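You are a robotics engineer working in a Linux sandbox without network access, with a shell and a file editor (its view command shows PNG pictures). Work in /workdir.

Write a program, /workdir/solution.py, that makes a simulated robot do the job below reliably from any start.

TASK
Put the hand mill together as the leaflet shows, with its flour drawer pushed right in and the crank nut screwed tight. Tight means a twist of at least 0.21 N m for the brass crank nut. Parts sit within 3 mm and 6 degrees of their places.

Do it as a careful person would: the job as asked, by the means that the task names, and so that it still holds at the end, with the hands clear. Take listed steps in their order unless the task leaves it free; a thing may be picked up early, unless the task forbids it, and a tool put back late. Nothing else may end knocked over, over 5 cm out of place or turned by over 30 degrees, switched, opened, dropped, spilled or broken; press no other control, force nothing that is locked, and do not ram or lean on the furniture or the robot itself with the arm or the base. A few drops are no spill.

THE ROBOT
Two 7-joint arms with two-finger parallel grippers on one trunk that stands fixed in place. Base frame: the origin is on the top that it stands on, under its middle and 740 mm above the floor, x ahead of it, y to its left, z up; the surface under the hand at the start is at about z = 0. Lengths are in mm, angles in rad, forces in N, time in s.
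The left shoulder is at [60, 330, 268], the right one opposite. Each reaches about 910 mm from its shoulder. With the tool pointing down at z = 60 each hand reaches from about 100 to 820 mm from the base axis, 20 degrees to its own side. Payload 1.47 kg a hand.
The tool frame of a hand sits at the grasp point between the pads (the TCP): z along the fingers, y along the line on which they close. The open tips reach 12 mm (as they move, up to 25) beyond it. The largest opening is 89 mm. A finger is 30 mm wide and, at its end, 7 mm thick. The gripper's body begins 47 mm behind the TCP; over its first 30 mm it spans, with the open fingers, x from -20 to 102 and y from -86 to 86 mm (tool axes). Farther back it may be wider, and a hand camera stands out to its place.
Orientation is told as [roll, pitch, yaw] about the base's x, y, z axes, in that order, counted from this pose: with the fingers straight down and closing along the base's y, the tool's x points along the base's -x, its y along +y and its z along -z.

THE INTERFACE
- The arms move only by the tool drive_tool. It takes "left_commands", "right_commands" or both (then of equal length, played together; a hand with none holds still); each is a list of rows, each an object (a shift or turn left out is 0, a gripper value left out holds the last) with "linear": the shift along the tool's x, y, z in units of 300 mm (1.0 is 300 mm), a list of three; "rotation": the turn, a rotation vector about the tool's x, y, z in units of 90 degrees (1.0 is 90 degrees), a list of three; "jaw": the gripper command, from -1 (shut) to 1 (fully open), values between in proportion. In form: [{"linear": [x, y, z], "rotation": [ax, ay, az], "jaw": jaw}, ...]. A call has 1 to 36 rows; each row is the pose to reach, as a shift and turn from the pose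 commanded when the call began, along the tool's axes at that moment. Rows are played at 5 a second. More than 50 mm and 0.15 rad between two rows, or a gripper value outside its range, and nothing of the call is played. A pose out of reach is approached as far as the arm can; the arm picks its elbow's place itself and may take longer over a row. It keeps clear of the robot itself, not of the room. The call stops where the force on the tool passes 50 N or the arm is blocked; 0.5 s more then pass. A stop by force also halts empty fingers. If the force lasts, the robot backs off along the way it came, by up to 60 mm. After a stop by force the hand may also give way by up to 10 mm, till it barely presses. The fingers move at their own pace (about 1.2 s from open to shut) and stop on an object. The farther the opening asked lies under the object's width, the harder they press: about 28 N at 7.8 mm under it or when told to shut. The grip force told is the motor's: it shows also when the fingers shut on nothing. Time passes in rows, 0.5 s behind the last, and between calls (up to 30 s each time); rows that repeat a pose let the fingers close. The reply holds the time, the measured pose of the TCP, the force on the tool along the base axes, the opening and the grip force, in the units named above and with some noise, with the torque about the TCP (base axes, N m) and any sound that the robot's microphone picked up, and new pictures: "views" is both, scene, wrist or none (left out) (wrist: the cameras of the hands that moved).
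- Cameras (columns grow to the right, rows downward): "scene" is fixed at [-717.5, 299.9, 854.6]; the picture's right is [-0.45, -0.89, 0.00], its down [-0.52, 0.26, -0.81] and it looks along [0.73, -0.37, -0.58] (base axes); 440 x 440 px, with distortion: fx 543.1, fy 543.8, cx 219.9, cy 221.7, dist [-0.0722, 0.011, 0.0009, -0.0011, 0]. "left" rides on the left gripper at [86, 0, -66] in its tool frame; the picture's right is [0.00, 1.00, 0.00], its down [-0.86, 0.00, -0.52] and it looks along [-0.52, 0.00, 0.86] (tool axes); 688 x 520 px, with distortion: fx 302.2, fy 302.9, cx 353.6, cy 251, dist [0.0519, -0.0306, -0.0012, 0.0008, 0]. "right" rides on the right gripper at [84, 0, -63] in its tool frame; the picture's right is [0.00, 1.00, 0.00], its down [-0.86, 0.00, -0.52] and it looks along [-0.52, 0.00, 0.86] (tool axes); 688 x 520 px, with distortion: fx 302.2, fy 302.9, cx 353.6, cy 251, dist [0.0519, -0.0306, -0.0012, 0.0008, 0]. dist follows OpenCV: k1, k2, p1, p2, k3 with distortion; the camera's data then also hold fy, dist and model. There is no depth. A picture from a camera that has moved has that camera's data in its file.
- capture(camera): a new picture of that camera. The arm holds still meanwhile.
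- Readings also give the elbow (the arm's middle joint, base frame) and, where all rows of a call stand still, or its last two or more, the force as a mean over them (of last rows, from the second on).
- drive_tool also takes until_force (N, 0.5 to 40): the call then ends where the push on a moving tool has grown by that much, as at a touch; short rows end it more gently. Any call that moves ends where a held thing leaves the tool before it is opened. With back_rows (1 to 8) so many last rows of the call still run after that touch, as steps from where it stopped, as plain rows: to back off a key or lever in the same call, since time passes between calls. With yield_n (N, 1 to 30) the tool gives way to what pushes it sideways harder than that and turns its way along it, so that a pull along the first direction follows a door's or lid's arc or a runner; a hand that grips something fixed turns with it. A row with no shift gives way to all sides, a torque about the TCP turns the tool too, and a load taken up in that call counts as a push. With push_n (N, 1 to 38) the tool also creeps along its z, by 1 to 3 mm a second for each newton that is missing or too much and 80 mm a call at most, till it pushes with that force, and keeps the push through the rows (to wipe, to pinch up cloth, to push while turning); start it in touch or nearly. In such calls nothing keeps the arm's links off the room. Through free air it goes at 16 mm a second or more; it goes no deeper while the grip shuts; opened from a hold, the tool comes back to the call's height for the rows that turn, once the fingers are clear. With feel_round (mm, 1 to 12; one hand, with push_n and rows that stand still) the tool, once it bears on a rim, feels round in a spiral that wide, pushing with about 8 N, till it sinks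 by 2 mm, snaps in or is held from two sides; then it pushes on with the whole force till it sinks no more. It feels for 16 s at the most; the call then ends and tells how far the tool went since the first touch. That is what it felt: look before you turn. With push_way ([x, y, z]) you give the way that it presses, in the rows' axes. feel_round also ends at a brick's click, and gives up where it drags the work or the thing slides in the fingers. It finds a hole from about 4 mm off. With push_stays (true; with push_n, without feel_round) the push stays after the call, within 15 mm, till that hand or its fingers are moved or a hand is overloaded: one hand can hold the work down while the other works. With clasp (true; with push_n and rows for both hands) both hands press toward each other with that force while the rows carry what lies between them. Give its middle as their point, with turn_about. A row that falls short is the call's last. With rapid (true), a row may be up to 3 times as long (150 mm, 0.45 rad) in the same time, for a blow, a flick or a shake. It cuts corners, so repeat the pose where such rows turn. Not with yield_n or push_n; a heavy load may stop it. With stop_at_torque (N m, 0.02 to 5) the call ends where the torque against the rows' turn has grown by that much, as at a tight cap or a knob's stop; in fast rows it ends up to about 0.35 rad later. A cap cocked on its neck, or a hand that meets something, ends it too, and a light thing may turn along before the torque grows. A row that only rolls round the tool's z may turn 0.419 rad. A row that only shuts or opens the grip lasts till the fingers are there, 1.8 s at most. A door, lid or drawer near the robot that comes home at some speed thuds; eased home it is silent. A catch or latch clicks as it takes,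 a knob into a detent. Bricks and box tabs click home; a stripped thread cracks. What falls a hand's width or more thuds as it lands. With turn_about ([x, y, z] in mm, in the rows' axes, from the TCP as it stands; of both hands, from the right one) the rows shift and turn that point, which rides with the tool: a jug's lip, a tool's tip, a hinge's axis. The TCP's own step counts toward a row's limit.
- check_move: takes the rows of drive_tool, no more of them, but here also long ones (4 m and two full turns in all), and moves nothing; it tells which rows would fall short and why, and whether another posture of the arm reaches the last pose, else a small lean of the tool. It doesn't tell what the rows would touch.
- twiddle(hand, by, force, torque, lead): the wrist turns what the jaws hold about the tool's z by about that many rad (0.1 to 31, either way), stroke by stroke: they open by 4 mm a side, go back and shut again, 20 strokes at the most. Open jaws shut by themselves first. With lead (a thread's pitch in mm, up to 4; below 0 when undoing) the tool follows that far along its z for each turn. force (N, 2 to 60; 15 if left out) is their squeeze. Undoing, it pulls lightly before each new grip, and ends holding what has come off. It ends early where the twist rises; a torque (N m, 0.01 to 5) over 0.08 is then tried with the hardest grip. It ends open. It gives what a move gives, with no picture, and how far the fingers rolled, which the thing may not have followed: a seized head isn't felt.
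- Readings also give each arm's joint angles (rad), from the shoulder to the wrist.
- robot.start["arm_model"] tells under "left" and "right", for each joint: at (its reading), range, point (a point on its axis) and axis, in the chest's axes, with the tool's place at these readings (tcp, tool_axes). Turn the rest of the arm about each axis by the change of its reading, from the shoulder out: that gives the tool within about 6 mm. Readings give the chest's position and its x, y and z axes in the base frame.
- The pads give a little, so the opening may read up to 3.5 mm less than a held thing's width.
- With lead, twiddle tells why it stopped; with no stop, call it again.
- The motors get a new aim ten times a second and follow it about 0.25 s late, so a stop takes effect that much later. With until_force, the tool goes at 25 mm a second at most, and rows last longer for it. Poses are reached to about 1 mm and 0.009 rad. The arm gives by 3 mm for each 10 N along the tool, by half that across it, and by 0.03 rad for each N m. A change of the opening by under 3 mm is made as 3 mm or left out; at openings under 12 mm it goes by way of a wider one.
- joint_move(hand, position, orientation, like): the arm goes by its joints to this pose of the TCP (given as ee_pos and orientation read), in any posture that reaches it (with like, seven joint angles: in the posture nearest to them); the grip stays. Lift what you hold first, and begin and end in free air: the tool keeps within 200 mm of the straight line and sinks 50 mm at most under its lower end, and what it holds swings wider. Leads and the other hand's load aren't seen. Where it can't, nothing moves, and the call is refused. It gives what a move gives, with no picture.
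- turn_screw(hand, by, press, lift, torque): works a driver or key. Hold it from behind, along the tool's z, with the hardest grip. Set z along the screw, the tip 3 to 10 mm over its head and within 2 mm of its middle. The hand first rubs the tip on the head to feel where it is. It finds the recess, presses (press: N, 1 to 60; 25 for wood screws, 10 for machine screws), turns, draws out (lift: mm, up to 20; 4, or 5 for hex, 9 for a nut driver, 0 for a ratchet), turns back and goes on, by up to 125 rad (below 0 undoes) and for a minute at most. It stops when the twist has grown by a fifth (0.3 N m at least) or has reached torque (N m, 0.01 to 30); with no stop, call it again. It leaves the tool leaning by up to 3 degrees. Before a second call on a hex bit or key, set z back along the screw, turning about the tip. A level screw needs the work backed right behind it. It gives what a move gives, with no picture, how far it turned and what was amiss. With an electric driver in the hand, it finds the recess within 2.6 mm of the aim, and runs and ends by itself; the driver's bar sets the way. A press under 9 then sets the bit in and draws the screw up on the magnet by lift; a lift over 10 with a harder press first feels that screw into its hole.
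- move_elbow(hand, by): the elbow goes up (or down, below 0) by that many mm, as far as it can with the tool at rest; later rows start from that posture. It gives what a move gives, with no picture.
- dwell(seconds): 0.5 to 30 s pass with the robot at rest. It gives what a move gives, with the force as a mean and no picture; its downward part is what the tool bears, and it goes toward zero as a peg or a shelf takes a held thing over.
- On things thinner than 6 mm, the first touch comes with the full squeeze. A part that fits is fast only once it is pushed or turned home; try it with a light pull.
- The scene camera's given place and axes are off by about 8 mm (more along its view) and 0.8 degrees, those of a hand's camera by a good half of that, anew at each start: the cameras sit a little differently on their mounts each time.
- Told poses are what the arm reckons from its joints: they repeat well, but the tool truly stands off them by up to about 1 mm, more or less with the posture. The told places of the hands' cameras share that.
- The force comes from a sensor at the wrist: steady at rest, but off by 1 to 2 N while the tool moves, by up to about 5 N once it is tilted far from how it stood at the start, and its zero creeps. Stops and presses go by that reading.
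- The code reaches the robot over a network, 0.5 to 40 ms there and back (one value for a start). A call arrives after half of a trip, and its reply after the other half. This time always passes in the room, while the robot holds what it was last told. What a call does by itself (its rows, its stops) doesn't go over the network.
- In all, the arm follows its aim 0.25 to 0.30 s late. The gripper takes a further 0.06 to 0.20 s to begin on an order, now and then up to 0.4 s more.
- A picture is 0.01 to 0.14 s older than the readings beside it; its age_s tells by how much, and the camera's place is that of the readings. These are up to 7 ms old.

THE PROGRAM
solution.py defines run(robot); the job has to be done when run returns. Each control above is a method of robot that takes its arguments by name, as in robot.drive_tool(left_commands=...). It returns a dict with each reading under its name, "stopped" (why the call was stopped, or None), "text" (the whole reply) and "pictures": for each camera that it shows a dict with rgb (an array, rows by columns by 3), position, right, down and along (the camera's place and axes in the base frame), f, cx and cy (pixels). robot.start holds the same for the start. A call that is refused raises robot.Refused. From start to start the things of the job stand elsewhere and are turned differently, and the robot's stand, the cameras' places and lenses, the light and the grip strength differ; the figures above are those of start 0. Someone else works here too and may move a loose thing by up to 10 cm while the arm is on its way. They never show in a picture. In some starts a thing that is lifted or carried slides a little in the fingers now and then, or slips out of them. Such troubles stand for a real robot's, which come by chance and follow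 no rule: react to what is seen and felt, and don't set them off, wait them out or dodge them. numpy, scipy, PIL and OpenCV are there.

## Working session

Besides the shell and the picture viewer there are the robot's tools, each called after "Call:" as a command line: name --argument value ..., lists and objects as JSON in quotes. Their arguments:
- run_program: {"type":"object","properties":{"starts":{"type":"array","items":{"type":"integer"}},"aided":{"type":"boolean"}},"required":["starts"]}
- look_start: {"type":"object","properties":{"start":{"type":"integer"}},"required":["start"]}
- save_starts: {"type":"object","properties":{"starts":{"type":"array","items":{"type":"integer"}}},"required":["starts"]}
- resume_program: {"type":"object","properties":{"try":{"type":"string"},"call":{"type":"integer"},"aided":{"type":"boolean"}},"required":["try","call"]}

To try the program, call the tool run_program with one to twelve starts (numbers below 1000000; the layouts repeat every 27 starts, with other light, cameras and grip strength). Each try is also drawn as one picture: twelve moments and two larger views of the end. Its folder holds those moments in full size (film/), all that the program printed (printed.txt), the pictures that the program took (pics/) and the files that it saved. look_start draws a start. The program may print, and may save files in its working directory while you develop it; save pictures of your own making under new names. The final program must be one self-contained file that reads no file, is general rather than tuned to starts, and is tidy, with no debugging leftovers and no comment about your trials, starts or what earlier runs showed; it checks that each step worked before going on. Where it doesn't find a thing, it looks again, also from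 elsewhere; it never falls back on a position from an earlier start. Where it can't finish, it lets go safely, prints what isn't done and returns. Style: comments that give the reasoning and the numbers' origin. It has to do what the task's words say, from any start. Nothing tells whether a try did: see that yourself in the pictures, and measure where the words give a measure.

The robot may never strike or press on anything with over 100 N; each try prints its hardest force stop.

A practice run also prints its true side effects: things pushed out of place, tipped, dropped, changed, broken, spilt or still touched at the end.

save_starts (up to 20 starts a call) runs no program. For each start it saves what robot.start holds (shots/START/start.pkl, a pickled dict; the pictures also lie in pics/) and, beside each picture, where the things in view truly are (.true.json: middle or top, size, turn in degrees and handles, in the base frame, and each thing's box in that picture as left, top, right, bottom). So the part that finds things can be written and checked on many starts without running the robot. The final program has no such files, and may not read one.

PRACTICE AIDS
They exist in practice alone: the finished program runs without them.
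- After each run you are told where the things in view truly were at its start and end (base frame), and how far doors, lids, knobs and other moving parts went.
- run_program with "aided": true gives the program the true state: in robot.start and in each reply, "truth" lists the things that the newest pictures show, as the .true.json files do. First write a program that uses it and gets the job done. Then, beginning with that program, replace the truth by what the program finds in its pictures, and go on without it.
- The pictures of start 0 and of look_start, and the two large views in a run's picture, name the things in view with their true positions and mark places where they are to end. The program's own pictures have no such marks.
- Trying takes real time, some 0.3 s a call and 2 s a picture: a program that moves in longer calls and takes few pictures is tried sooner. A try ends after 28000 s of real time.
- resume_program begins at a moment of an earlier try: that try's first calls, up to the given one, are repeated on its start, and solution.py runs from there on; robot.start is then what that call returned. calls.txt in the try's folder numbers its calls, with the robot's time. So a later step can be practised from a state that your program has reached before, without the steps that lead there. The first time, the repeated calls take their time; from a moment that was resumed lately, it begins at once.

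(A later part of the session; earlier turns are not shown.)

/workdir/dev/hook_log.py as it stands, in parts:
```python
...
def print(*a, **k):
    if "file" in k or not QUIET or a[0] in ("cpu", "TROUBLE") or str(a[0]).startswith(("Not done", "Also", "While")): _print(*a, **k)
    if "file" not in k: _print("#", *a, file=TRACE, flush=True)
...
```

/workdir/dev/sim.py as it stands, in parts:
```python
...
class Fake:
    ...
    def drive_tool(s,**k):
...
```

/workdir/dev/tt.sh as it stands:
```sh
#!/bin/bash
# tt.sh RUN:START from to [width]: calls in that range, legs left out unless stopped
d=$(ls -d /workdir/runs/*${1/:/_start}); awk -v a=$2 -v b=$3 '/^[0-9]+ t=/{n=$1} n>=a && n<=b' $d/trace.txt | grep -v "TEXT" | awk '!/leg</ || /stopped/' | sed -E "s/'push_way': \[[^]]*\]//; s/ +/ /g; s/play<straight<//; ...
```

```bash
cd /workdir; ls runs | tail -8; for s in 140 141 142 143; do d=$(ls -d runs/*046_start$s); echo == $s; grep -n "turn_nut\|spin_nut" $d/trace.txt | grep -v "grip<\|on_nut\|off_nut" | cut -c1-260; done; cat runs/*046_start141/printed.txt | tail -5
```

```text
045_start0
045_start2
045_start5
045_start7
046_start140
046_start141
046_start142
046_start143
== 140
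385:349 t=634.0 r spin_nut<fit_part<advance<persist 0 {'by': 31, 'torque': 0.15, 'lead': 1.25} aim [ 377.1 -341.9  275.2] off [-0.2 -1.4  5. ] [    1.   -11. -2089.] F [ 0.2 -0.3 -0.7] M [ 0.04  0.04 -0.01] w 44.0  {'fingers rolled': 19.897, 'strokes': 7}
387:350 t=695.9 r spin_nut<fit_part<advance<persist 0 {'by': 22.200341558103233, 'torque': 0.15, 'lead': 1.25} aim [ 376.8 -340.6  270.2] off [0.5 1.4 2.7] [ 7. -1. 11.] F [ 0.  -0.5 -0.5] M [0.08 0.01 0.  ] w 44.0  {'fingers rolled': 15.708, 'strokes': 6}
389:351 t=733.9 r spin_nut<fit_part<advance<persist 0 {'by': 6.492341558103233, 'torque': 0.15, 'lead': 1.25} aim [ 377.6 -339.4  267.5] off [0.9 0.4 0.6] [   -3.    -3. -2926.] F [ 0.1 -0.2 -0.3] M [0.02 0.01 0.  ] w 44.0  {'fingers rolled': 6.493, 'strokes':
421:375 t=776.1 r play<turn_nut<tighten<_tighten2 35 {'stop_at_torque': 0.3} aim [ 375.3 -342.7  267.2] off [ 0.1 -0.2  0.3] [ 3. -0. -4.] F [-0.9 -0.8  0. ] M [ 0.03 -0.02  0.13] w 29.6  
432:383 t=790.1 r play<turn_nut<tighten<_tighten2 35 {'stop_at_torque': 0.3} aim [ 375.4 -343.3  267.7] off [ 0.5 -0.3  0.4] [  -2.   -4. -809.] F [-1.2  0.  -0.3] M [-0.04  0.01  0.08] w 28.8 stopped in row 13 (right hand): the torque grew by the amount asked
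457:402 t=824.6 r play<turn_nut<turn_crank_to<finish_nut 12 {'stop_at_torque': 0.2} aim [ 375.3 -342.8  267.5] off [ 0.3 -0.6  0.3] [ 4. -5.  4.] F [ 1.  -0.2 -0.2] M [ 0.1  -0.07  0.03] w 29.6  
473:412 t=843.0 r play<turn_nut<turn_crank_to<_finish2 28 {'stop_at_torque': 0.2} aim [ 376.2 -343.2  267.5] off [-0.7 -0.4 -0.1] [ 2. -3. -2.] F [ 0.   0.2 -0.2] M [ 0.03 -0.01  0.02] w 29.6  
489:422 t=861.5 r play<turn_nut<turn_crank_to<_finish2 23 {'stop_at_torque': 0.2} aim [ 377.  -343.6  268. ] off [-0.4 -0.4  0.4] [ 2. -2. -2.] F [-0.2 -0.2 -0.2] M [ 0.04 -0.06  0.02] w 30.0  
== 141
362:322 t=580.1 r spin_nut<fit_part<advance<persist 0 {'by': 31, 'torque': 0.15, 'lead': 1.25} aim [ 284.6 -367.7  274.9] off [ 1.8 -3.4  3.2] [   -2.    -6. -1213.] F [-0.1 -0.6  0.4] M [ 0.1   0.   -0.01] w 44.5  {'fingers rolled': 20.769, 'strokes': 7}
364:323 t=643.5 r spin_nut<fit_part<advance<persist 0 {'by': 21.328341558103233, 'torque': 0.15, 'lead': 1.25} aim [ 285.  -363.9  271.7] off [1.2 0.3 2.6] [ 9. -3.  0.] F [-0.5 -0.6  0.5] M [ 0.1  -0.07 -0.01] w 44.5  {'fingers rolled': 15.708, 'strokes': 6}
366:324 t=672.0 r spin_nut<fit_part<advance<persist 0 {'by': 5.620341558103233, 'torque': 0.15, 'lead': 1.25} aim [ 285.3 -362.7  269.1] off [-0.3  0.2  0.9] [  -6.   -3. -663.] F [-0.2 -0.5  0.6] M [ 0.09 -0.03 -0.01] w 44.5  {'fingers rolled': 5.62, 'strokes
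384:335 t=693.1 r play<turn_nut<turn_crank_to<tighten 28 {'stop_at_torque': 0.2} aim [ 284.2 -364.9  268.1] off [ 0.1 -0.2 -0.4] [-3.  1. -2.] F [ 0.1 -1.7  1. ] M [ 0.07 -0.02  0.09] w 30.0  
401:346 t=709.5 r play<turn_nut<turn_crank_to<tighten 13 {'stop_at_torque': 0.2} aim [ 283.9 -366.1  268. ] off [ 0.4  0.3 -0.1] [-7. -2. -3.] F [-0.6  0.7  0.7] M [0.2  0.03 0.04] w 29.2  
424:363 t=741.4 r play<turn_nut<tighten<_tighten2 35 {'stop_at_torque': 0.3} aim [ 283.8 -365.9  268.1] off [0.5 0.5 0.4] [  -2.    5. -171.] F [-1.2  0.4  0.9] M [0.09 0.04 0.05] w 29.2 stopped in row 32 (right hand): the torque grew by the amount asked; the 
448:381 t=773.9 r play<turn_nut<turn_crank_to<finish_nut 28 {'stop_at_torque': 0.2} aim [ 284.6 -365.3  268. ] off [-0.1  0.5  0. ] [ 0.  4. -4.] F [-0.3 -0.7  0.8] M [-0.05 -0.07  0.02] w 30.0  
464:391 t=787.5 r play<turn_nut<turn_crank_to<finish_nut 6 {'stop_at_torque': 0.2} aim [ 284.5 -365.7  267.9] off [ 0.3 -0.1 -0.3] [-2. -0.  1.] F [-0.1 -0.7  0.8] M [ 0.01 -0.11  0.03] w 29.2  
480:401 t=805.0 r play<turn_nut<turn_crank_to<_finish2 28 {'stop_at_torque': 0.2} aim [ 284.8 -365.3  267.8] off [ 0.3  0.5 -0.4] [ 0.  2. -2.] F [-0.5  0.2  1.7] M [ 0.12 -0.04  0.01] w 29.2  
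== 142
340:308 t=548.5 r spin_nut<fit_part<advance<persist 0 {'by': 31, 'torque': 0.15, 'lead': 1.25} aim [ 286.3 -133.5  275.3] off [ 3.1 -0.9  4.7] [   -4.    16. -2779.] F [0.2 0.5 0.2] M [-0.11 -0.01  0.04] w 43.9  {'fingers rolled': 19.199, 'strokes': 7}
342:309 t=610.0 r spin_nut<fit_part<advance<persist 0 {'by': 22.89834155810323, 'torque': 0.15, 'lead': 1.25} aim [ 288.2 -131.   270.6] off [0.9 0.5 3.2] [ 0. -7. -0.] F [0.  0.3 0.3] M [-0.09 -0.03  0.03] w 43.9  {'fingers rolled': 15.708, 'strokes': 6}
344:310 t=647.7 r spin_nut<fit_part<advance<persist 0 {'by': 7.1903415581032295, 'torque': 0.15, 'lead': 1.25} aim [ 287.2 -130.7  267.4] off [0.6 0.5 0.8] [   -2.    -8. -2227.] F [0.1 0.1 0.1] M [-0.06 -0.02  0.04] w 43.9  {'fingers rolled': 7.191, 'strokes'
362:321 t=668.4 r play<turn_nut<turn_crank_to<tighten 28 {'stop_at_torque': 0.2} aim [ 285.2 -131.1  268.1] off [-0.2  0.   0.7] [ 2. -2.  1.] F [0.3 0.2 0. ] M [-0.08 -0.01  0.03] w 29.2  
378:331 t=686.2 r play<turn_nut<turn_crank_to<tighten 17 {'stop_at_torque': 0.2} aim [ 285.  -132.2  268.3] off [-0.1 -0.2  0.1] [ 2. -2. -0.] F [0.4 0.4 0.6] M [-0.05  0.02  0.06] w 28.9  
400:347 t=717.5 r play<turn_nut<tighten<_tighten2 35 {'stop_at_torque': 0.3} aim [ 285.8 -132.4  268. ] off [-0.3 -0.2  0.7] [ 0.  0. -1.] F [-1.2  0.   0.3] M [-0.07  0.    0.16] w 29.2  
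416:358 t=742.3 r play<turn_nut<tighten<_tighten2 35 {'stop_at_torque': 0.3} aim [ 285.1 -132.5  268. ] off [ 0.3 -0.9  1.3] [  3.  -2. -49.] F [-0.5 -0.1  0.3] M [-0.04  0.05  0.1 ] w 28.9 stopped in row 35 (right hand): the torque grew by the amount asked; t
438:374 t=767.3 r play<turn_nut<turn_crank_to<finish_nut 20 {'stop_at_torque': 0.2} aim [ 285.1 -131.9  268.3] off [ 0.1 -0.1 -0.3] [ 3. -4. -1.] F [0.2 0.4 0.7] M [-0.08 -0.02  0.07] w 30.0  
454:384 t=786.2 r play<turn_nut<turn_crank_to<_finish2 28 {'stop_at_torque': 0.2} aim [ 285.1 -132.3  267.9] off [-0.3 -0.5  0.4] [ 2.  2. -4.] F [0.4 0.8 0.4] M [-0.07 -0.04  0.07] w 29.6  
470:394 t=802.6 r play<turn_nut<turn_crank_to<_finish2 15 {'stop_at_torque': 0.2} aim [ 285.3 -132.7  268.2] off [-0.3 -0.4  0.5] [ 4. -2. -2.] F [0.  0.9 0.5] M [-0.04 -0.01  0.07] w 30.0  
== 143
505:486 t=852.7 r spin_nut<fit_part<advance<persist 0 {'by': 31, 'torque': 0.15, 'lead': 1.25} aim [ 450.3 -188.7  275.6] off [2.6 2.2 4.9] [    5.     9. -2790.] F [ 0.6  1.1 -0.3] M [-0.17  0.04  0.  ] w 44.3  {'fingers rolled': 19.199, 'strokes': 7}
507:487 t=913.9 r spin_nut<fit_part<advance<persist 0 {'by': 22.89834155810323, 'torque': 0.15, 'lead': 1.25} aim [ 453.4 -187.3  270.7] off [-0.   0.5  2.9] [-14.   3.   5.] F [ 0.5  0.5 -0.1] M [-0.07  0.02  0.  ] w 44.3  {'fingers rolled': 15.708, 'strokes'
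509:488 t=951.7 r spin_nut<fit_part<advance<persist 0 {'by': 7.1903415581032295, 'torque': 0.15, 'lead': 1.25} aim [ 453.  -186.9  267.8] off [-0.1 -0.8  0.7] [   -5.     6. -2238.] F [ 0.4  0.2 -0.2] M [-0.03  0.    0.  ] w 44.3  {'fingers rolled': 7.191, 'st
527:499 t=970.1 r play<turn_nut<turn_crank_to<tighten 28 {'stop_at_torque': 0.2} aim [ 452.5 -187.3  267.7] off [-0.5  0.1  0.2] [ 4. -0. -4.] F [0.3 0.7 0.4] M [-0.14 -0.05  0.02] w 29.1  
551:517 t=1000.8 r play<turn_nut<tighten<_tighten2 35 {'stop_at_torque': 0.3} aim [ 451.2 -187.1  268. ] off [-0.3  0.1  0.3] [ 3. -2. -4.] F [0.  0.1 0.7] M [-0.04 -0.05  0.09] w 29.1  
567:528 t=1022.4 r play<turn_nut<tighten<_tighten2 35 {'stop_at_torque': 0.3} aim [ 451.3 -186.6  267.7] off [-0.3  0.4  0.2] [  -0.   -2. -211.] F [ 1.2  0.9 -0.3] M [-0.06  0.11  0.04] w 29.1 stopped in row 30 (right hand): the torque grew by the amount aske
589:544 t=1045.9 r play<turn_nut<turn_crank_to<finish_nut 6 {'stop_at_torque': 0.2} aim [ 450.9 -187.6  267.8] off [-0.4 -0.3 -0.1] [ 3. -0. -2.] F [ 0.1  0.8 -0.2] M [-0.11 -0.07  0.02] w 29.1  
605:554 t=1057.2 r play<turn_nut<turn_crank_to<_finish2 5 {'stop_at_torque': 0.2} aim [ 451.2 -187.3  268.1] off [-0.2 -0.5 -0.1] [ 2.  2. -3.] F [0.7 1.5 0. ] M [ 0.01 -0.03  0.04] w 28.8  
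TROUBLE ->  drawer [ 285. -143.    0.] err [-1.  1.  0.] tilt 0/0 call 37
While fitting the crank: the crank slipped out of the fingers.
TROUBLE ->  crank [139. 183.   0.] err [-1.  0.  0.] tilt 0/0 call 261
TROUBLE undo stop [0.0, -0.1, -0.1, -0.12, -0.11, -0.09, -0.1, -0.1, -0.1, -0.09, -0.1, -0.13, -0.11, -0.11, -0.11, -0.12, -0.11, -0.1, -0.08, -0.09, -0.12, -0.11, -0.09, -0.08, -0.09, -0.08, -0.09, -0.08, -0.08, -0.11, -0.1, -0.1, -0.08, -0.08, -0.11, -0.1, -0.1, -0.1, -0.11, -0.1, -0.08]
cpu 63 calls 469 pics 80 MB 487
```

```bash
cd /workdir; sed -n 355,368p runs/046_start141/calls.txt | cut -c1-220; dev/tt.sh 046:141 352 368 230; cat runs/046_start141/trace.txt | grep "^363 " 
```

```text
355 724.2 s joint_move
356 726.2 s joint_move
357 728.4 s drive_tool
358 729.2 s joint_move
359 729.2 s capture
360 730.6 s drive_tool
361 732.8 s drive_tool
362 734.1 s drive_tool
363 741.4 s drive_tool
364 742.6 s drive_tool
365 743.9 s drive_tool
366 745.7 s drive_tool
367 748.0 s joint_move
368 749.5 s joint_move
357 l go<tighten 8 aim [ 337.4 -309.7 267.8] off [0.3 0.2 0.6] [-1. -3. -3.] F [-0.2 -0.6 -0.5] M [-0.01 0.04 0.01] w 0.0 
# m check base 0.92 [-0.1 -0.2 0.1] [-0. 0. -0.]
# m look_at_nut nut 1.0 [ 0.1 0. -0.1] [-0. 0. 0.]
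# m find_crank_turn crank 0.71 [0.1 0.1 0.3] [-0.01 -0.02 0. ]
# spy look_at_nut 0.6
360 r go<on_nut 3 aim [ 283.8 -365.9 290.1] off [ 0.4 -0. 0.1] [2. 0. 3.] F [-0.4 -0.4 0.7] M [ 0.07 -0.03 0. ] w 44.5 
361 r on_nut<turn_nut 8  aim [ 283.8 -365.9 268.1] off [ 0.1 -0.3 -0. ] [2. 0. 2.] F [-0.3 -0.3 0.8] M [ 0.06 -0.02 0. ] w 44.5 
362 r play<grip<turn_nut<tighten 1 aim [ 283.8 -365.9 268.1] off [ 0.1 -0.3 -0. ] [2. 0. 2.] F [-0.4 -0.4 1.1] M [ 0.07 -0.01 0. ] w 29.2 
363 r play<turn_nut<tighten<_tighten2 35 {'stop_at_torque': 0.3} aim [ 283.8 -365.9 268.1] off [0.5 0.5 0.4] [ -2. 5. -171.] F [-1.2 0.4 0.9] M [0.09 0.04 0.05] w 29.2 stopped in row 32 (right hand): the torque grew by the amount 
364 r play<grip<off_nut<turn_nut 1 aim [ 283.3 -365.4 267.7] off [-0. -0. 0.1] [0. 0. 0.] F [-0.3 -0.3 1. ] M [ 0.06 -0.02 0. ] w 43.6 
365 r go<off_nut 4 aim [ 283.3 -365.4 312.7] off [ 0.3 0.1 -0.2] [ 2. -0. 2.] F [-0.2 -0.5 0.7] M [ 0.09 -0.01 0. ] w 43.6 
366 l go<tighten 6 aim [ 375.9 -267.2 285.6] off [ 1.9 -0.4 0. ] [-0. 2. -3.] F [-0.7 -0.9 -0.6] M [-0.03 0.01 0.03] w 0.0 
363 t=741.4 r play<turn_nut<tighten<_tighten2 35 {'stop_at_torque': 0.3} aim [ 283.8 -365.9  268.1] off [0.5 0.5 0.4] [  -2.    5. -171.] F [-1.2  0.4  0.9] M [0.09 0.04 0.05] w 29.2 stopped in row 32 (right hand): the torque grew by the amount asked; the commanded pose is now the measured one 
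```

```bash
cd /workdir; grep -n "ON_NUT\|NUT_DOWN\|PITCH" dev/src/*.py | head -30; grep -n "def crank_stop" -A45 dev/src/55_plan.py
```

```text
dev/src/60_job.py:10:PITCH = 1.25  # of the nut's thread
dev/src/60_job.py:11:NUT_DOWN = 239.5  # the height of its foot on the crank's hub
dev/src/60_job.py:39:        low, high = (NUT_DOWN, self.seat + 1.5) if self.name == "nut" else (self.seat, self.seat)
dev/src/60_job.py:65:ON_NUT = STEPS[-1].grips[0]
dev/src/60_job.py:453:            self.spin_nut(arm, step.seat - NUT_DOWN)
dev/src/60_job.py:543:                return nut.pose[2, 3] - self.mill.pose[2, 3] - NUT_DOWN
dev/src/60_job.py:560:        tool = upright(x, y, z, yaw_of(arm.aim @ DOWN)) @ ON_NUT.tool(0, 0)
dev/src/60_job.py:566:        arm.grip(ON_NUT.opening)
dev/src/60_job.py:571:        angle = 2 * np.pi * (to_go / PITCH + 0.7)
dev/src/60_job.py:573:            reply = arm.call("twiddle", arm.aim, hand=arm.name, by=min(angle, 31), torque=0.15, lead=PITCH)
dev/src/60_job.py:578:        self.things["nut"].pose = upright(*arm.tool[:2, 3], self.mill.pose[2, 3] + NUT_DOWN)
dev/src/60_job.py:585:        if abs(arm.opening - ON_NUT.width) > 3.5:
dev/src/60_job.py:639:            tool = axis @ upright(z=57, yaw=np.arctan2(y, x) + np.pi) @ ON_NUT.tool(0, 0)
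dev/src/60_job.py:654:        arm.hold = ON_NUT
dev/src/60_job.py:655:        arm.grip(ON_NUT.opening)
158:    def crank_stop(self, helper, axis, other_q):
159-        """(cost, posture, way, bearing) for a hand to lay its shut fingers into the path of the crank's
160-        knob, or None. It comes from the side, under the other hand, which turns above the nut."""
161-        clearance = Clearance(helper, 0, skip=["crank", "nut"], other_q=other_q)
162-        x, y = helper.shoulder[:2] - axis[:2, 3]
163-        best = None
164-        for bearing in np.arctan2(y, x) + np.radians([0, 30, -30, 60, -60, 90, -90]):
165-            for dip in (0.0, 0.3):
166-                for roll in (np.pi, np.pi / 2, -np.pi / 2, 0):
167-                    # The knob passes from 59 to 81 mm out and up to 46 mm over the crank's foot,
168-                    # the counterweight up to 13 mm.
169-                    tips = axis @ upright(yaw=bearing) @ pose_of((56, 0, 33), rot_y(-np.pi / 2 - dip) @ rot_z(roll))
170-                    way = [tips @ upright(z=-finger_reach(0) - back) for back in (60, 0)]
171-                    plan = clearance.best_posture(way)
172-                    if plan and (best is None or plan[0] < best[0]):
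173-                        best = (*plan, way, bearing)
174-            if best and best[0] < EASY / 2:
175-                break
176-        return best
```

```bash
cd /workdir; cat > solution.py <<'EOF'
import numpy as np
def run(robot):
    def yaws(r):
        t={x['name']:x for x in r.get('truth') or []}
        return [t.get(n,{}).get('yaw') for n in ('mill crank','brass crank nut')], t.get('brass crank nut',{}).get('centre')
    tot=0
    for k in range(60):
        row={"rotation":[0,0,0.03/(np.pi/2)]}
        r=robot.drive_tool(right_commands=[row,row,row], **({'views':'both'} if k%3==0 else {}))
        tot+=0.03
        print(round(tot,2), r['right_moment'], r['right_contact_force'], r['left_contact_force'], round(r['right_orientation'][2],3), r['right_grip_width'], r['right_grasp_force'], yaws(r) if k%3==0 else '', r['stopped'] or '')
        if abs(r['right_moment'][2])>0.42: break
    print(r['text'][:1500])
EOF
```

```text
(no output)
```

Call:
resume_program --try "046_start141" --call 362 --aided true

```text
start 141: the program ran to its end; ended at 799 s after 55 calls; force stops 0; side effects: quern crank is still touched; quern nut is still touched; picture: runs/047_start141/film.png
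truly, at the start (base frame, mm): hand mill base middle [277.0, -346.0, 49.0], turned -159.0 degrees; flour drawer middle [303.0, -78.0, 20.0], turned 94.0 degrees; grey bed stone middle [789.0, -351.0, 12.0], turned -177.0 degrees; beige runner stone middle [398.0, -470.0, 20.0], turned -80.0 degrees; stone casing middle [385.0, 24.0, 33.0], turned -49.0 degrees; mill cover middle [164.0, 27.0, 14.0], turned -33.0 degrees; blue hopper middle [514.0, -146.0, 30.0], turned -40.0 degrees; drive shaft middle [635.0, -407.0, 80.0], turned -42.0 degrees; mill crank middle [141.0, 187.0, 23.0], turned 83.0 degrees; brass crank nut middle [558.0, -246.0, 9.0], turned -10.0 degrees; mill leaflet middle [678.0, -64.0, 133.0], turned -45.0 degrees; shaft holder middle [635.0, -407.0, 20.0], turned -42.0 degrees
truly, at the end (base frame, mm): hand mill base middle [277.0, -346.0, 49.0], turned -159.0 degrees; flour drawer middle [266.0, -318.0, 35.0], turned -159.0 degrees; grey bed stone middle [284.0, -364.0, 74.0], turned -70.0 degrees; beige runner stone middle [284.0, -365.0, 106.0], turned 153.0 degrees; stone casing middle [284.0, -365.0, 95.0], turned -27.0 degrees; mill cover middle [284.0, -365.0, 135.0], turned -81.0 degrees; blue hopper middle [283.0, -364.0, 164.0], turned -39.0 degrees; drive shaft middle [282.0, -364.0, 183.0], turned 151.0 degrees; mill crank middle [282.0, -360.0, 252.0], turned 62.0 degrees; brass crank nut middle [280.0, -363.0, 249.0], turned 127.0 degrees; shaft holder middle [634.0, -407.0, 20.0], turned -42.0 degrees
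 [284.0, -365.0, 248.0]) 
1.14 [0.14, -0.02, 0.32] [-3.3, 3.9, 0.6] [2.4, -4.7, -0.3] 0.061 29.6 28.3  
1.17 [0.1, 0.02, 0.34] [-3.1, 4.1, 0.7] [2.3, -5.0, -0.3] 0.03 29.6 27.8  
1.2 [0.1, 0.02, 0.31] [-2.9, 3.7, 0.8] [2.2, -4.9, -0.2] 0.0 29.6 28.1 ([65.0, 131.0], [284.0, -365.0, 248.0]) 
1.23 [0.09, 0.02, 0.28] [-2.5, 3.3, 0.6] [1.7, -4.4, -0.3] -0.035 30.0 27.8  
1.26 [0.12, 0.01, 0.25] [-2.4, 3.6, 0.8] [1.5, -4.4, -0.2] -0.063 30.0 27.6  
1.29 [0.11, -0.04, 0.2] [-1.1, 3.5, 0.6] [1.0, -4.2, 0.1] -0.098 30.0 28.1 ([65.0, 131.0], [283.0, -365.0, 248.0]) 
1.32 [0.09, -0.04, 0.19] [-1.5, 3.2, 0.7] [0.9, -4.0, 0.1] -0.127 30.0 27.9  
1.35 [0.07, -0.01, 0.16] [-0.9, 2.8, 0.9] [0.6, -3.3, 0.2] -0.159 29.6 28.0  
1.38 [0.13, -0.02, 0.14] [-1.6, 2.4, 0.4] [0.7, -3.0, 0.1] -0.185 29.6 28.1 ([65.0, 131.0], [283.0, -365.0, 248.0]) 
1.41 [0.11, -0.03, 0.0] [0.0, -0.1, 0.8] [-0.6, -0.7, -0.6] -0.22 29.6 28.0  
1.44 [0.15, -0.03, 0.06] [-0.7, 0.1, 0.7] [0.2, -1.2, 0.1] -0.25 29.2 28.2  
1.47 [0.13, -0.05, 0.14] [-0.7, 2.2, 0.8] [0.4, -2.4, 0.2] -0.276 29.2 27.6 ([65.0, 131.0], [281.0, -365.0, 249.0]) 
1.5 [0.06, -0.04, 0.17] [-1.5, 1.3, 0.7] [1.0, -2.4, 0.1] -0.302 29.2 28.1  
1.53 [0.12, -0.03, 0.23] [-1.5, 2.8, 0.5] [1.4, -3.5, 0.0] -0.335 29.2 27.9  
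1.56 [0.22, -0.06, 0.26] [-2.2, 2.9, 0.6] [1.9, -3.5, -0.2] -0.366 28.9 27.7 ([63.0, 129.0], [281.0, -364.0, 249.0]) 
1.59 [0.12, -0.05, 0.32] [-2.4, 3.7, 0.6] [2.4, -4.6, -0.3] -0.394 28.9 28.1  
1.62 [0.1, 0.08, 0.36] [-3.8, 4.2, 0.8] [2.9, -5.3, -0.4] -0.419 29.2 27.9  
1.65 [0.06, 0.01, 0.43] [-4.3, 4.3, 0.5] [3.5, -5.9, -0.4] -0.447 29.2 28.4 ([62.0, 127.0], [280.0, -363.0, 249.0]) 
t: 798.9
left_ee_pos: [339.5, -310.5, 268.1]
left_orientation: [1.271, 0.0, 2.41]
left_contact_force: [3.5, -5.9, -0.4]
left_mean force: [3.45, -5.93, -0.43]
left_moment: [-0.03, -0.01, 0.11]
left_grip_width: 0.0
left_grasp_force: 22.6
left_joint angles: [0.602, 0.733, 0.374, 1.349, 1.136, 1.196, -0.386]
left_elbow: [239.9, 182.9, 452.8]
right_ee_pos: [283.4, -364.9, 268.1]
right_orientation: [0.003, 0.007, -0.447]
right_contact_force: [-4.3, 4.3, 0.5]
right_mean force: [-4.26, 4.37, 0.52]
right_moment: [0.06, 0.01, 0.43]
right_grip_width: 29.2
right_grasp_force: 28.4
right_joint angles: [-1.995, -1.782, 0.602, 2.473, 0.827, 2.302, 2.077]
right_elbow: [208.9, -72.8, 248.9]
right joints allow a turn about the tool's z of: [1.047, -6.283]
chest position: [-0.1, 0.1, 267.9]
chest axes: [[1.0, 0.0, 0.0], [0.0, 1.0, 0.0], [0.0, 0.0, 1.0]]
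```

```bash
cd /workdir; head -56 runs/047_start141/printed.txt | cut -c1-170
```

```text
0.03 [0.06, -0.05, 0.06] [-0.6, -0.1, 0.9] [-0.3, -0.6, -0.5] 1.162 29.2 27.4 ([91.0, -169.0], [284.0, -365.0, 248.0]) 
0.06 [0.08, -0.04, 0.05] [-0.5, -0.1, 0.9] [-0.3, -0.7, -0.5] 1.133 29.2 27.8  
0.09 [0.1, -0.03, 0.05] [-0.9, -0.4, 1.0] [-0.3, -0.6, -0.5] 1.103 29.2 27.9  
0.12 [0.09, -0.01, 0.04] [-0.8, -0.2, 0.9] [-0.3, -0.7, -0.6] 1.075 29.2 27.4 ([86.0, -175.0], [284.0, -365.0, 248.0]) 
0.15 [0.09, -0.04, 0.05] [-0.5, -0.4, 0.9] [-0.2, -0.7, -0.5] 1.038 29.2 28.2  
0.18 [0.07, -0.02, 0.04] [-0.2, -0.3, 0.9] [-0.3, -0.6, -0.6] 1.014 29.2 27.9  
0.21 [0.0, -0.15, 0.04] [0.4, -0.5, 0.8] [-0.3, -0.6, -0.5] 0.983 29.2 28.3 ([80.0, -180.0], [285.0, -365.0, 248.0]) 
0.24 [0.05, -0.05, 0.05] [-0.3, -0.2, 1.0] [-0.4, -0.8, -0.5] 0.953 29.2 27.8  
0.27 [0.08, -0.04, 0.05] [-0.3, -0.1, 0.9] [-0.2, -0.6, -0.5] 0.92 29.2 28.0  
0.3 [0.11, -0.03, 0.05] [-0.5, -0.2, 1.5] [-0.3, -0.7, -0.7] 0.892 29.2 27.9 ([75.0, 175.0], [284.0, -365.0, 248.0]) 
0.33 [0.13, 0.0, 0.05] [-0.3, -0.2, 1.1] [-0.4, -0.6, -0.5] 0.862 29.2 28.0  
0.36 [0.13, -0.01, 0.04] [-0.4, -0.1, 1.4] [-0.4, -0.8, -0.6] 0.831 29.2 27.9  
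0.39 [0.03, -0.04, 0.05] [-0.5, -0.2, 0.8] [-0.3, -0.6, -0.5] 0.806 29.2 28.0 ([70.0, 170.0], [284.0, -365.0, 248.0]) 
0.42 [0.08, -0.04, 0.05] [-0.5, 0.1, 0.8] [-0.4, -0.6, -0.5] 0.77 29.2 28.2  
0.45 [0.07, -0.01, 0.08] [-0.7, 0.2, 1.0] [0.2, -1.0, -0.5] 0.74 29.2 27.7  
0.48 [0.07, -0.04, 0.07] [-0.8, -0.1, 0.8] [0.4, -0.8, -0.5] 0.712 29.2 27.5 ([67.0, 165.0], [284.0, -365.0, 248.0]) 
0.51 [0.06, -0.04, 0.08] [-0.8, -0.1, 0.8] [0.6, -1.0, -0.5] 0.682 29.2 28.0  
0.54 [0.06, -0.03, 0.08] [-1.2, 0.0, 0.8] [0.5, -0.9, -0.5] 0.654 29.2 28.0  
0.57 [0.08, -0.07, 0.07] [-1.3, 0.0, 0.9] [0.4, -1.0, -0.5] 0.625 29.2 28.4 ([67.0, 159.0], [284.0, -365.0, 248.0]) 
0.6 [0.05, -0.06, 0.08] [-0.9, 0.7, 0.9] [0.1, -1.7, -0.5] 0.593 29.2 28.1  
0.63 [0.09, 0.06, 0.09] [-2.6, 0.2, 1.1] [0.7, -1.4, -0.5] 0.566 29.2 28.1  
0.66 [0.1, 0.06, 0.08] [-2.1, 0.3, 0.8] [0.5, -1.1, -0.5] 0.532 29.2 27.9 ([67.0, 154.0], [285.0, -365.0, 248.0]) 
0.69 [0.06, -0.06, 0.07] [-1.1, 0.2, 1.0] [0.2, -1.1, -0.5] 0.505 29.2 27.3  
0.72 [0.07, -0.04, 0.07] [-0.9, 0.2, 0.8] [0.4, -1.1, -0.6] 0.469 29.2 28.2  
0.75 [0.17, -0.02, 0.09] [-0.6, 2.1, 1.0] [0.1, -2.0, -0.2] 0.447 29.2 28.1 ([67.0, 149.0], [284.0, -365.0, 248.0]) 
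0.78 [0.03, -0.06, 0.08] [-1.0, 0.7, 0.7] [0.3, -1.7, -0.3] 0.412 29.2 27.4  
0.81 [0.06, -0.03, 0.08] [-1.3, 0.1, 0.9] [0.6, -1.1, -0.5] 0.384 29.2 27.5  
0.84 [0.19, -0.04, 0.1] [-1.1, 1.9, 0.8] [0.4, -1.9, -0.3] 0.353 29.2 27.8 ([67.0, 144.0], [284.0, -366.0, 248.0]) 
0.87 [0.06, -0.05, 0.1] [-0.9, 0.9, 0.7] [0.1, -1.9, -0.3] 0.325 29.2 28.5  
0.9 [0.07, -0.04, 0.09] [-1.0, 0.6, 0.9] [0.5, -1.5, -0.3] 0.29 29.2 27.8  
0.93 [0.08, 0.07, 0.1] [-2.6, 0.4, 1.1] [0.8, -1.4, -0.5] 0.266 29.2 27.9 ([67.0, 139.0], [285.0, -365.0, 248.0]) 
0.96 [0.07, -0.04, 0.09] [-1.6, 0.1, 0.7] [0.9, -1.3, -0.5] 0.23 29.2 27.3  
0.99 [0.13, -0.02, 0.11] [-1.1, 1.9, 0.8] [0.4, -2.1, -0.4] 0.209 29.2 27.8  
1.02 [0.01, -0.01, 0.15] [-1.2, 1.4, 0.6] [0.8, -2.5, 0.0] 0.173 29.2 27.5 ([67.0, 134.0], [284.0, -365.0, 248.0]) 
1.05 [0.09, 0.02, 0.33] [-3.4, 3.9, 1.1] [2.2, -4.8, -0.2] 0.149 29.2 27.9  
1.08 [0.09, 0.04, 0.4] [-4.1, 4.4, 1.4] [2.8, -5.3, -0.3] 0.126 29.2 27.5  
1.11 [0.12, 0.02, 0.35] [-4.0, 4.0, 0.6] [2.8, -5.1, -0.3] 0.091 29.6 27.4 ([65.0, 131.0], [284.0, -365.0, 248.0]) 
1.14 [0.14, -0.02, 0.32] [-3.3, 3.9, 0.6] [2.4, -4.7, -0.3] 0.061 29.6 28.3  
1.17 [0.1, 0.02, 0.34] [-3.1, 4.1, 0.7] [2.3, -5.0, -0.3] 0.03 29.6 27.8  
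1.2 [0.1, 0.02, 0.31] [-2.9, 3.7, 0.8] [2.2, -4.9, -0.2] 0.0 29.6 28.1 ([65.0, 131.0], [284.0, -365.0, 248.0]) 
1.23 [0.09, 0.02, 0.28] [-2.5, 3.3, 0.6] [1.7, -4.4, -0.3] -0.035 30.0 27.8  
1.26 [0.12, 0.01, 0.25] [-2.4, 3.6, 0.8] [1.5, -4.4, -0.2] -0.063 30.0 27.6  
1.29 [0.11, -0.04, 0.2] [-1.1, 3.5, 0.6] [1.0, -4.2, 0.1] -0.098 30.0 28.1 ([65.0, 131.0], [283.0, -365.0, 248.0]) 
1.32 [0.09, -0.04, 0.19] [-1.5, 3.2, 0.7] [0.9, -4.0, 0.1] -0.127 30.0 27.9  
1.35 [0.07, -0.01, 0.16] [-0.9, 2.8, 0.9] [0.6, -3.3, 0.2] -0.159 29.6 28.0  
1.38 [0.13, -0.02, 0.14] [-1.6, 2.4, 0.4] [0.7, -3.0, 0.1] -0.185 29.6 28.1 ([65.0, 131.0], [283.0, -365.0, 248.0]) 
1.41 [0.11, -0.03, 0.0] [0.0, -0.1, 0.8] [-0.6, -0.7, -0.6] -0.22 29.6 28.0  
1.44 [0.15, -0.03, 0.06] [-0.7, 0.1, 0.7] [0.2, -1.2, 0.1] -0.25 29.2 28.2  
1.47 [0.13, -0.05, 0.14] [-0.7, 2.2, 0.8] [0.4, -2.4, 0.2] -0.276 29.2 27.6 ([65.0, 131.0], [281.0, -365.0, 249.0]) 
1.5 [0.06, -0.04, 0.17] [-1.5, 1.3, 0.7] [1.0, -2.4, 0.1] -0.302 29.2 28.1  
1.53 [0.12, -0.03, 0.23] [-1.5, 2.8, 0.5] [1.4, -3.5, 0.0] -0.335 29.2 27.9  
1.56 [0.22, -0.06, 0.26] [-2.2, 2.9, 0.6] [1.9, -3.5, -0.2] -0.366 28.9 27.7 ([63.0, 129.0], [281.0, -364.0, 249.0]) 
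1.59 [0.12, -0.05, 0.32] [-2.4, 3.7, 0.6] [2.4, -4.6, -0.3] -0.394 28.9 28.1  
1.62 [0.1, 0.08, 0.36] [-3.8, 4.2, 0.8] [2.9, -5.3, -0.4] -0.419 29.2 27.9  
1.65 [0.06, 0.01, 0.43] [-4.3, 4.3, 0.5] [3.5, -5.9, -0.4] -0.447 29.2 28.4 ([62.0, 127.0], [280.0, -363.0, 249.0]) 
t: 798.9
```

```bash
cd /workdir; for s in 141 142 143; do grep "stop_at_torque': 0.12" runs/046_start$s/trace.txt | cut -c1-250; done; cat > solution.py <<'EOF'
import numpy as np
def run(robot):
    def yaws(r):
        t={x['name']:x for x in r.get('truth') or []}
        return [t.get(n,{}).get('yaw') for n in ('mill crank','brass crank nut')]
    tot=0; out=[]
    for k in range(60):
        row={"rotation":[0,0,-0.012/(np.pi/2)]}
        r=robot.drive_tool(right_commands=[row,row], **({'views':'both'} if k%10==0 else {}))
        out.append(str(r['right_moment'][2])+(str(yaws(r)) if k%10==0 else ''))
    print(' '.join(out))
EOF
```

```text
418 t=830.1 r play<_finish2<advance<persist 35 {'stop_at_torque': 0.12} aim [ 284.1 -365.1  268.1] off [-0.3 -0.5  0.2] [ -2.   5. 799.] F [-0.2 -0.8  0.8] M [ 0.11 -0.01  0.01] w 29.2 stopped in row 9 (right hand): the torque grew by the amount aske
411 t=830.0 r play<_finish2<advance<persist 35 {'stop_at_torque': 0.12} aim [ 285.9 -132.8  268. ] off [-0.4  0.5  0.3] [  4.   1. 572.] F [-0.6  0.1  1.4] M [-0.15  0.05  0.04] w 30.0 stopped in row 16 (right hand): the torque grew by the amount ask
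575 t=1090.0 r play<_finish2<advance<persist 35 {'stop_at_torque': 0.12} aim [ 451.5 -186.6  267.8] off [ 0.2 -0.9  0.1] [  6.  -3. 494.] F [-0.3  0.6  2.5] M [-0.22  0.11 -0.02] w 30.1 stopped in row 19 (right hand): the torque grew by the amount as
```

Call:
resume_program --try "046_start141" --call 417 --aided true

```text
start 141: the program ran to its end; ended at 885 s after 60 calls; force stops 0; side effects: quern crank is still touched; quern nut is still touched; picture: runs/048_start141/film.png
truly, at the start (base frame, mm): hand mill base middle [277.0, -346.0, 49.0], turned -159.0 degrees; flour drawer middle [303.0, -78.0, 20.0], turned 94.0 degrees; grey bed stone middle [789.0, -351.0, 12.0], turned -177.0 degrees; beige runner stone middle [398.0, -470.0, 20.0], turned -80.0 degrees; stone casing middle [385.0, 24.0, 33.0], turned -49.0 degrees; mill cover middle [164.0, 27.0, 14.0], turned -33.0 degrees; blue hopper middle [514.0, -146.0, 30.0], turned -40.0 degrees; drive shaft middle [635.0, -407.0, 80.0], turned -42.0 degrees; mill crank middle [141.0, 187.0, 23.0], turned 83.0 degrees; brass crank nut middle [558.0, -246.0, 9.0], turned -10.0 degrees; mill leaflet middle [678.0, -64.0, 133.0], turned -45.0 degrees; shaft holder middle [635.0, -407.0, 20.0], turned -42.0 degrees
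truly, at the end (base frame, mm): hand mill base middle [277.0, -346.0, 49.0], turned -159.0 degrees; flour drawer middle [266.0, -318.0, 35.0], turned -159.0 degrees; beige runner stone middle [284.0, -365.0, 106.0], turned 113.0 degrees; stone casing middle [284.0, -365.0, 95.0], turned -27.0 degrees; mill cover middle [284.0, -365.0, 135.0], turned -81.0 degrees; blue hopper middle [284.0, -365.0, 164.0], turned -39.0 degrees; drive shaft middle [284.0, -365.0, 182.0], turned 115.0 degrees; mill crank middle [288.0, -363.0, 251.0], turned 25.0 degrees; brass crank nut middle [284.0, -365.0, 248.0], turned 122.0 degrees; shaft holder middle [634.0, -407.0, 20.0], turned -42.0 degrees
0.0[14.0, 81.0] 0.0 0.01 0.0 0.01 0.0 0.0 0.0 0.0 -0.01 -0.04[21.0, 89.0] -0.05 -0.05 -0.03 -0.04 -0.06 -0.15 -0.21 -0.26 -0.32 -0.3[25.0, 94.0] -0.4 -0.41 -0.18 -0.09 -0.08 -0.08 -0.1 -0.12 -0.08 -0.08[25.0, 101.0] -0.12 -0.09 -0.09 -0.08 -0.12 -0.09 -0.1 -0.08 -0.09 -0.11[25.0, 108.0] -0.07 -0.1 -0.08 -0.07 -0.07 -0.08 -0.08 -0.08 -0.09 -0.08[25.0, 115.0] -0.08 -0.08 -0.08 -0.06 -0.08 -0.07 -0.08 -0.08 -0.06
```

Call:
resume_program --try "046_start142" --call 410 --aided true

```text
start 142: the program ran to its end; ended at 882 s after 60 calls; force stops 0; side effects: quern crank is still touched; quern nut is still touched; picture: runs/049_start142/film.png
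truly, at the start (base frame, mm): hand mill base middle [276.0, -149.0, 49.0], turned -31.0 degrees; flour drawer middle [85.0, -83.0, 20.0], turned 108.0 degrees; grey bed stone middle [412.0, -31.0, 12.0], turned 80.0 degrees; beige runner stone middle [384.0, -277.0, 20.0], turned -149.0 degrees; stone casing middle [265.0, 78.0, 33.0], turned -36.0 degrees; mill cover middle [106.0, 116.0, 14.0], turned -11.0 degrees; blue hopper middle [511.0, -124.0, 30.0], turned -144.0 degrees; drive shaft middle [591.0, -355.0, 80.0], turned -74.0 degrees; mill crank middle [279.0, 253.0, 23.0], turned 61.0 degrees; brass crank nut middle [486.0, -276.0, 9.0], turned 56.0 degrees; mill leaflet middle [554.0, 84.0, 133.0], turned -49.0 degrees; shaft holder middle [591.0, -355.0, 20.0], turned -74.0 degrees
truly, at the end (base frame, mm): hand mill base middle [276.0, -149.0, 49.0], turned -31.0 degrees; flour drawer middle [260.0, -174.0, 35.0], turned -31.0 degrees; grey bed stone middle [286.0, -131.0, 74.0], turned 58.0 degrees; beige runner stone middle [286.0, -132.0, 106.0], turned -28.0 degrees; stone casing middle [286.0, -132.0, 95.0], turned -44.0 degrees; mill cover middle [286.0, -131.0, 135.0], turned -19.0 degrees; blue hopper middle [286.0, -132.0, 164.0], turned -173.0 degrees; drive shaft middle [286.0, -132.0, 182.0], turned 65.0 degrees; mill crank middle [288.0, -128.0, 251.0], turned 65.0 degrees; brass crank nut middle [286.0, -132.0, 249.0], turned 152.0 degrees; mill leaflet middle [554.0, 84.0, 133.0], turned -49.0 degrees
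0.04[42.0, 112.0] 0.05 0.05 0.05 0.05 0.04 0.04 0.03 0.05 0.03 0.0[49.0, 119.0] -0.01 0.0 -0.01 0.0 -0.01 -0.02 -0.01 -0.01 -0.02 -0.01[56.0, 125.0] 0.01 -0.01 -0.01 -0.03 0.0 0.0 -0.01 -0.01 -0.01 -0.01[63.0, 132.0] -0.02 -0.01 0.04 -0.01 -0.08 -0.08 -0.06 -0.07 -0.09 -0.07[65.0, 139.0] -0.05 -0.1 -0.09 -0.07 -0.06 -0.07 -0.08 -0.06 -0.07 -0.05[65.0, 146.0] -0.09 -0.06 -0.04 -0.07 -0.04 -0.05 -0.07 -0.08 -0.04
```

```bash
cd /workdir; head -1 runs/048_start141/printed.txt; head -1 runs/049_start142/printed.txt
```

```text
0.0[14.0, 81.0] 0.0 0.01 0.0 0.01 0.0 0.0 0.0 0.0 -0.01 -0.04[21.0, 89.0] -0.05 -0.05 -0.03 -0.04 -0.06 -0.15 -0.21 -0.26 -0.32 -0.3[25.0, 94.0] -0.4 -0.41 -0.18 -0.09 -0.08 -0.08 -0.1 -0.12 -0.08 -0.08[25.0, 101.0] -0.12 -0.09 -0.09 -0.08 -0.12 -0.09 -0.1 -0.08 -0.09 -0.11[25.0, 108.0] -0.07 -0.1 -0.08 -0.07 -0.07 -0.08 -0.08 -0.08 -0.09 -0.08[25.0, 115.0] -0.08 -0.08 -0.08 -0.06 -0.08 -0.07 -0.08 -0.08 -0.06
0.04[42.0, 112.0] 0.05 0.05 0.05 0.05 0.04 0.04 0.03 0.05 0.03 0.0[49.0, 119.0] -0.01 0.0 -0.01 0.0 -0.01 -0.02 -0.01 -0.01 -0.02 -0.01[56.0, 125.0] 0.01 -0.01 -0.01 -0.03 0.0 0.0 -0.01 -0.01 -0.01 -0.01[63.0, 132.0] -0.02 -0.01 0.04 -0.01 -0.08 -0.08 -0.06 -0.07 -0.09 -0.07[65.0, 139.0] -0.05 -0.1 -0.09 -0.07 -0.06 -0.07 -0.08 -0.06 -0.07 -0.05[65.0, 146.0] -0.09 -0.06 -0.04 -0.07 -0.04 -0.05 -0.07 -0.08 -0.04
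```

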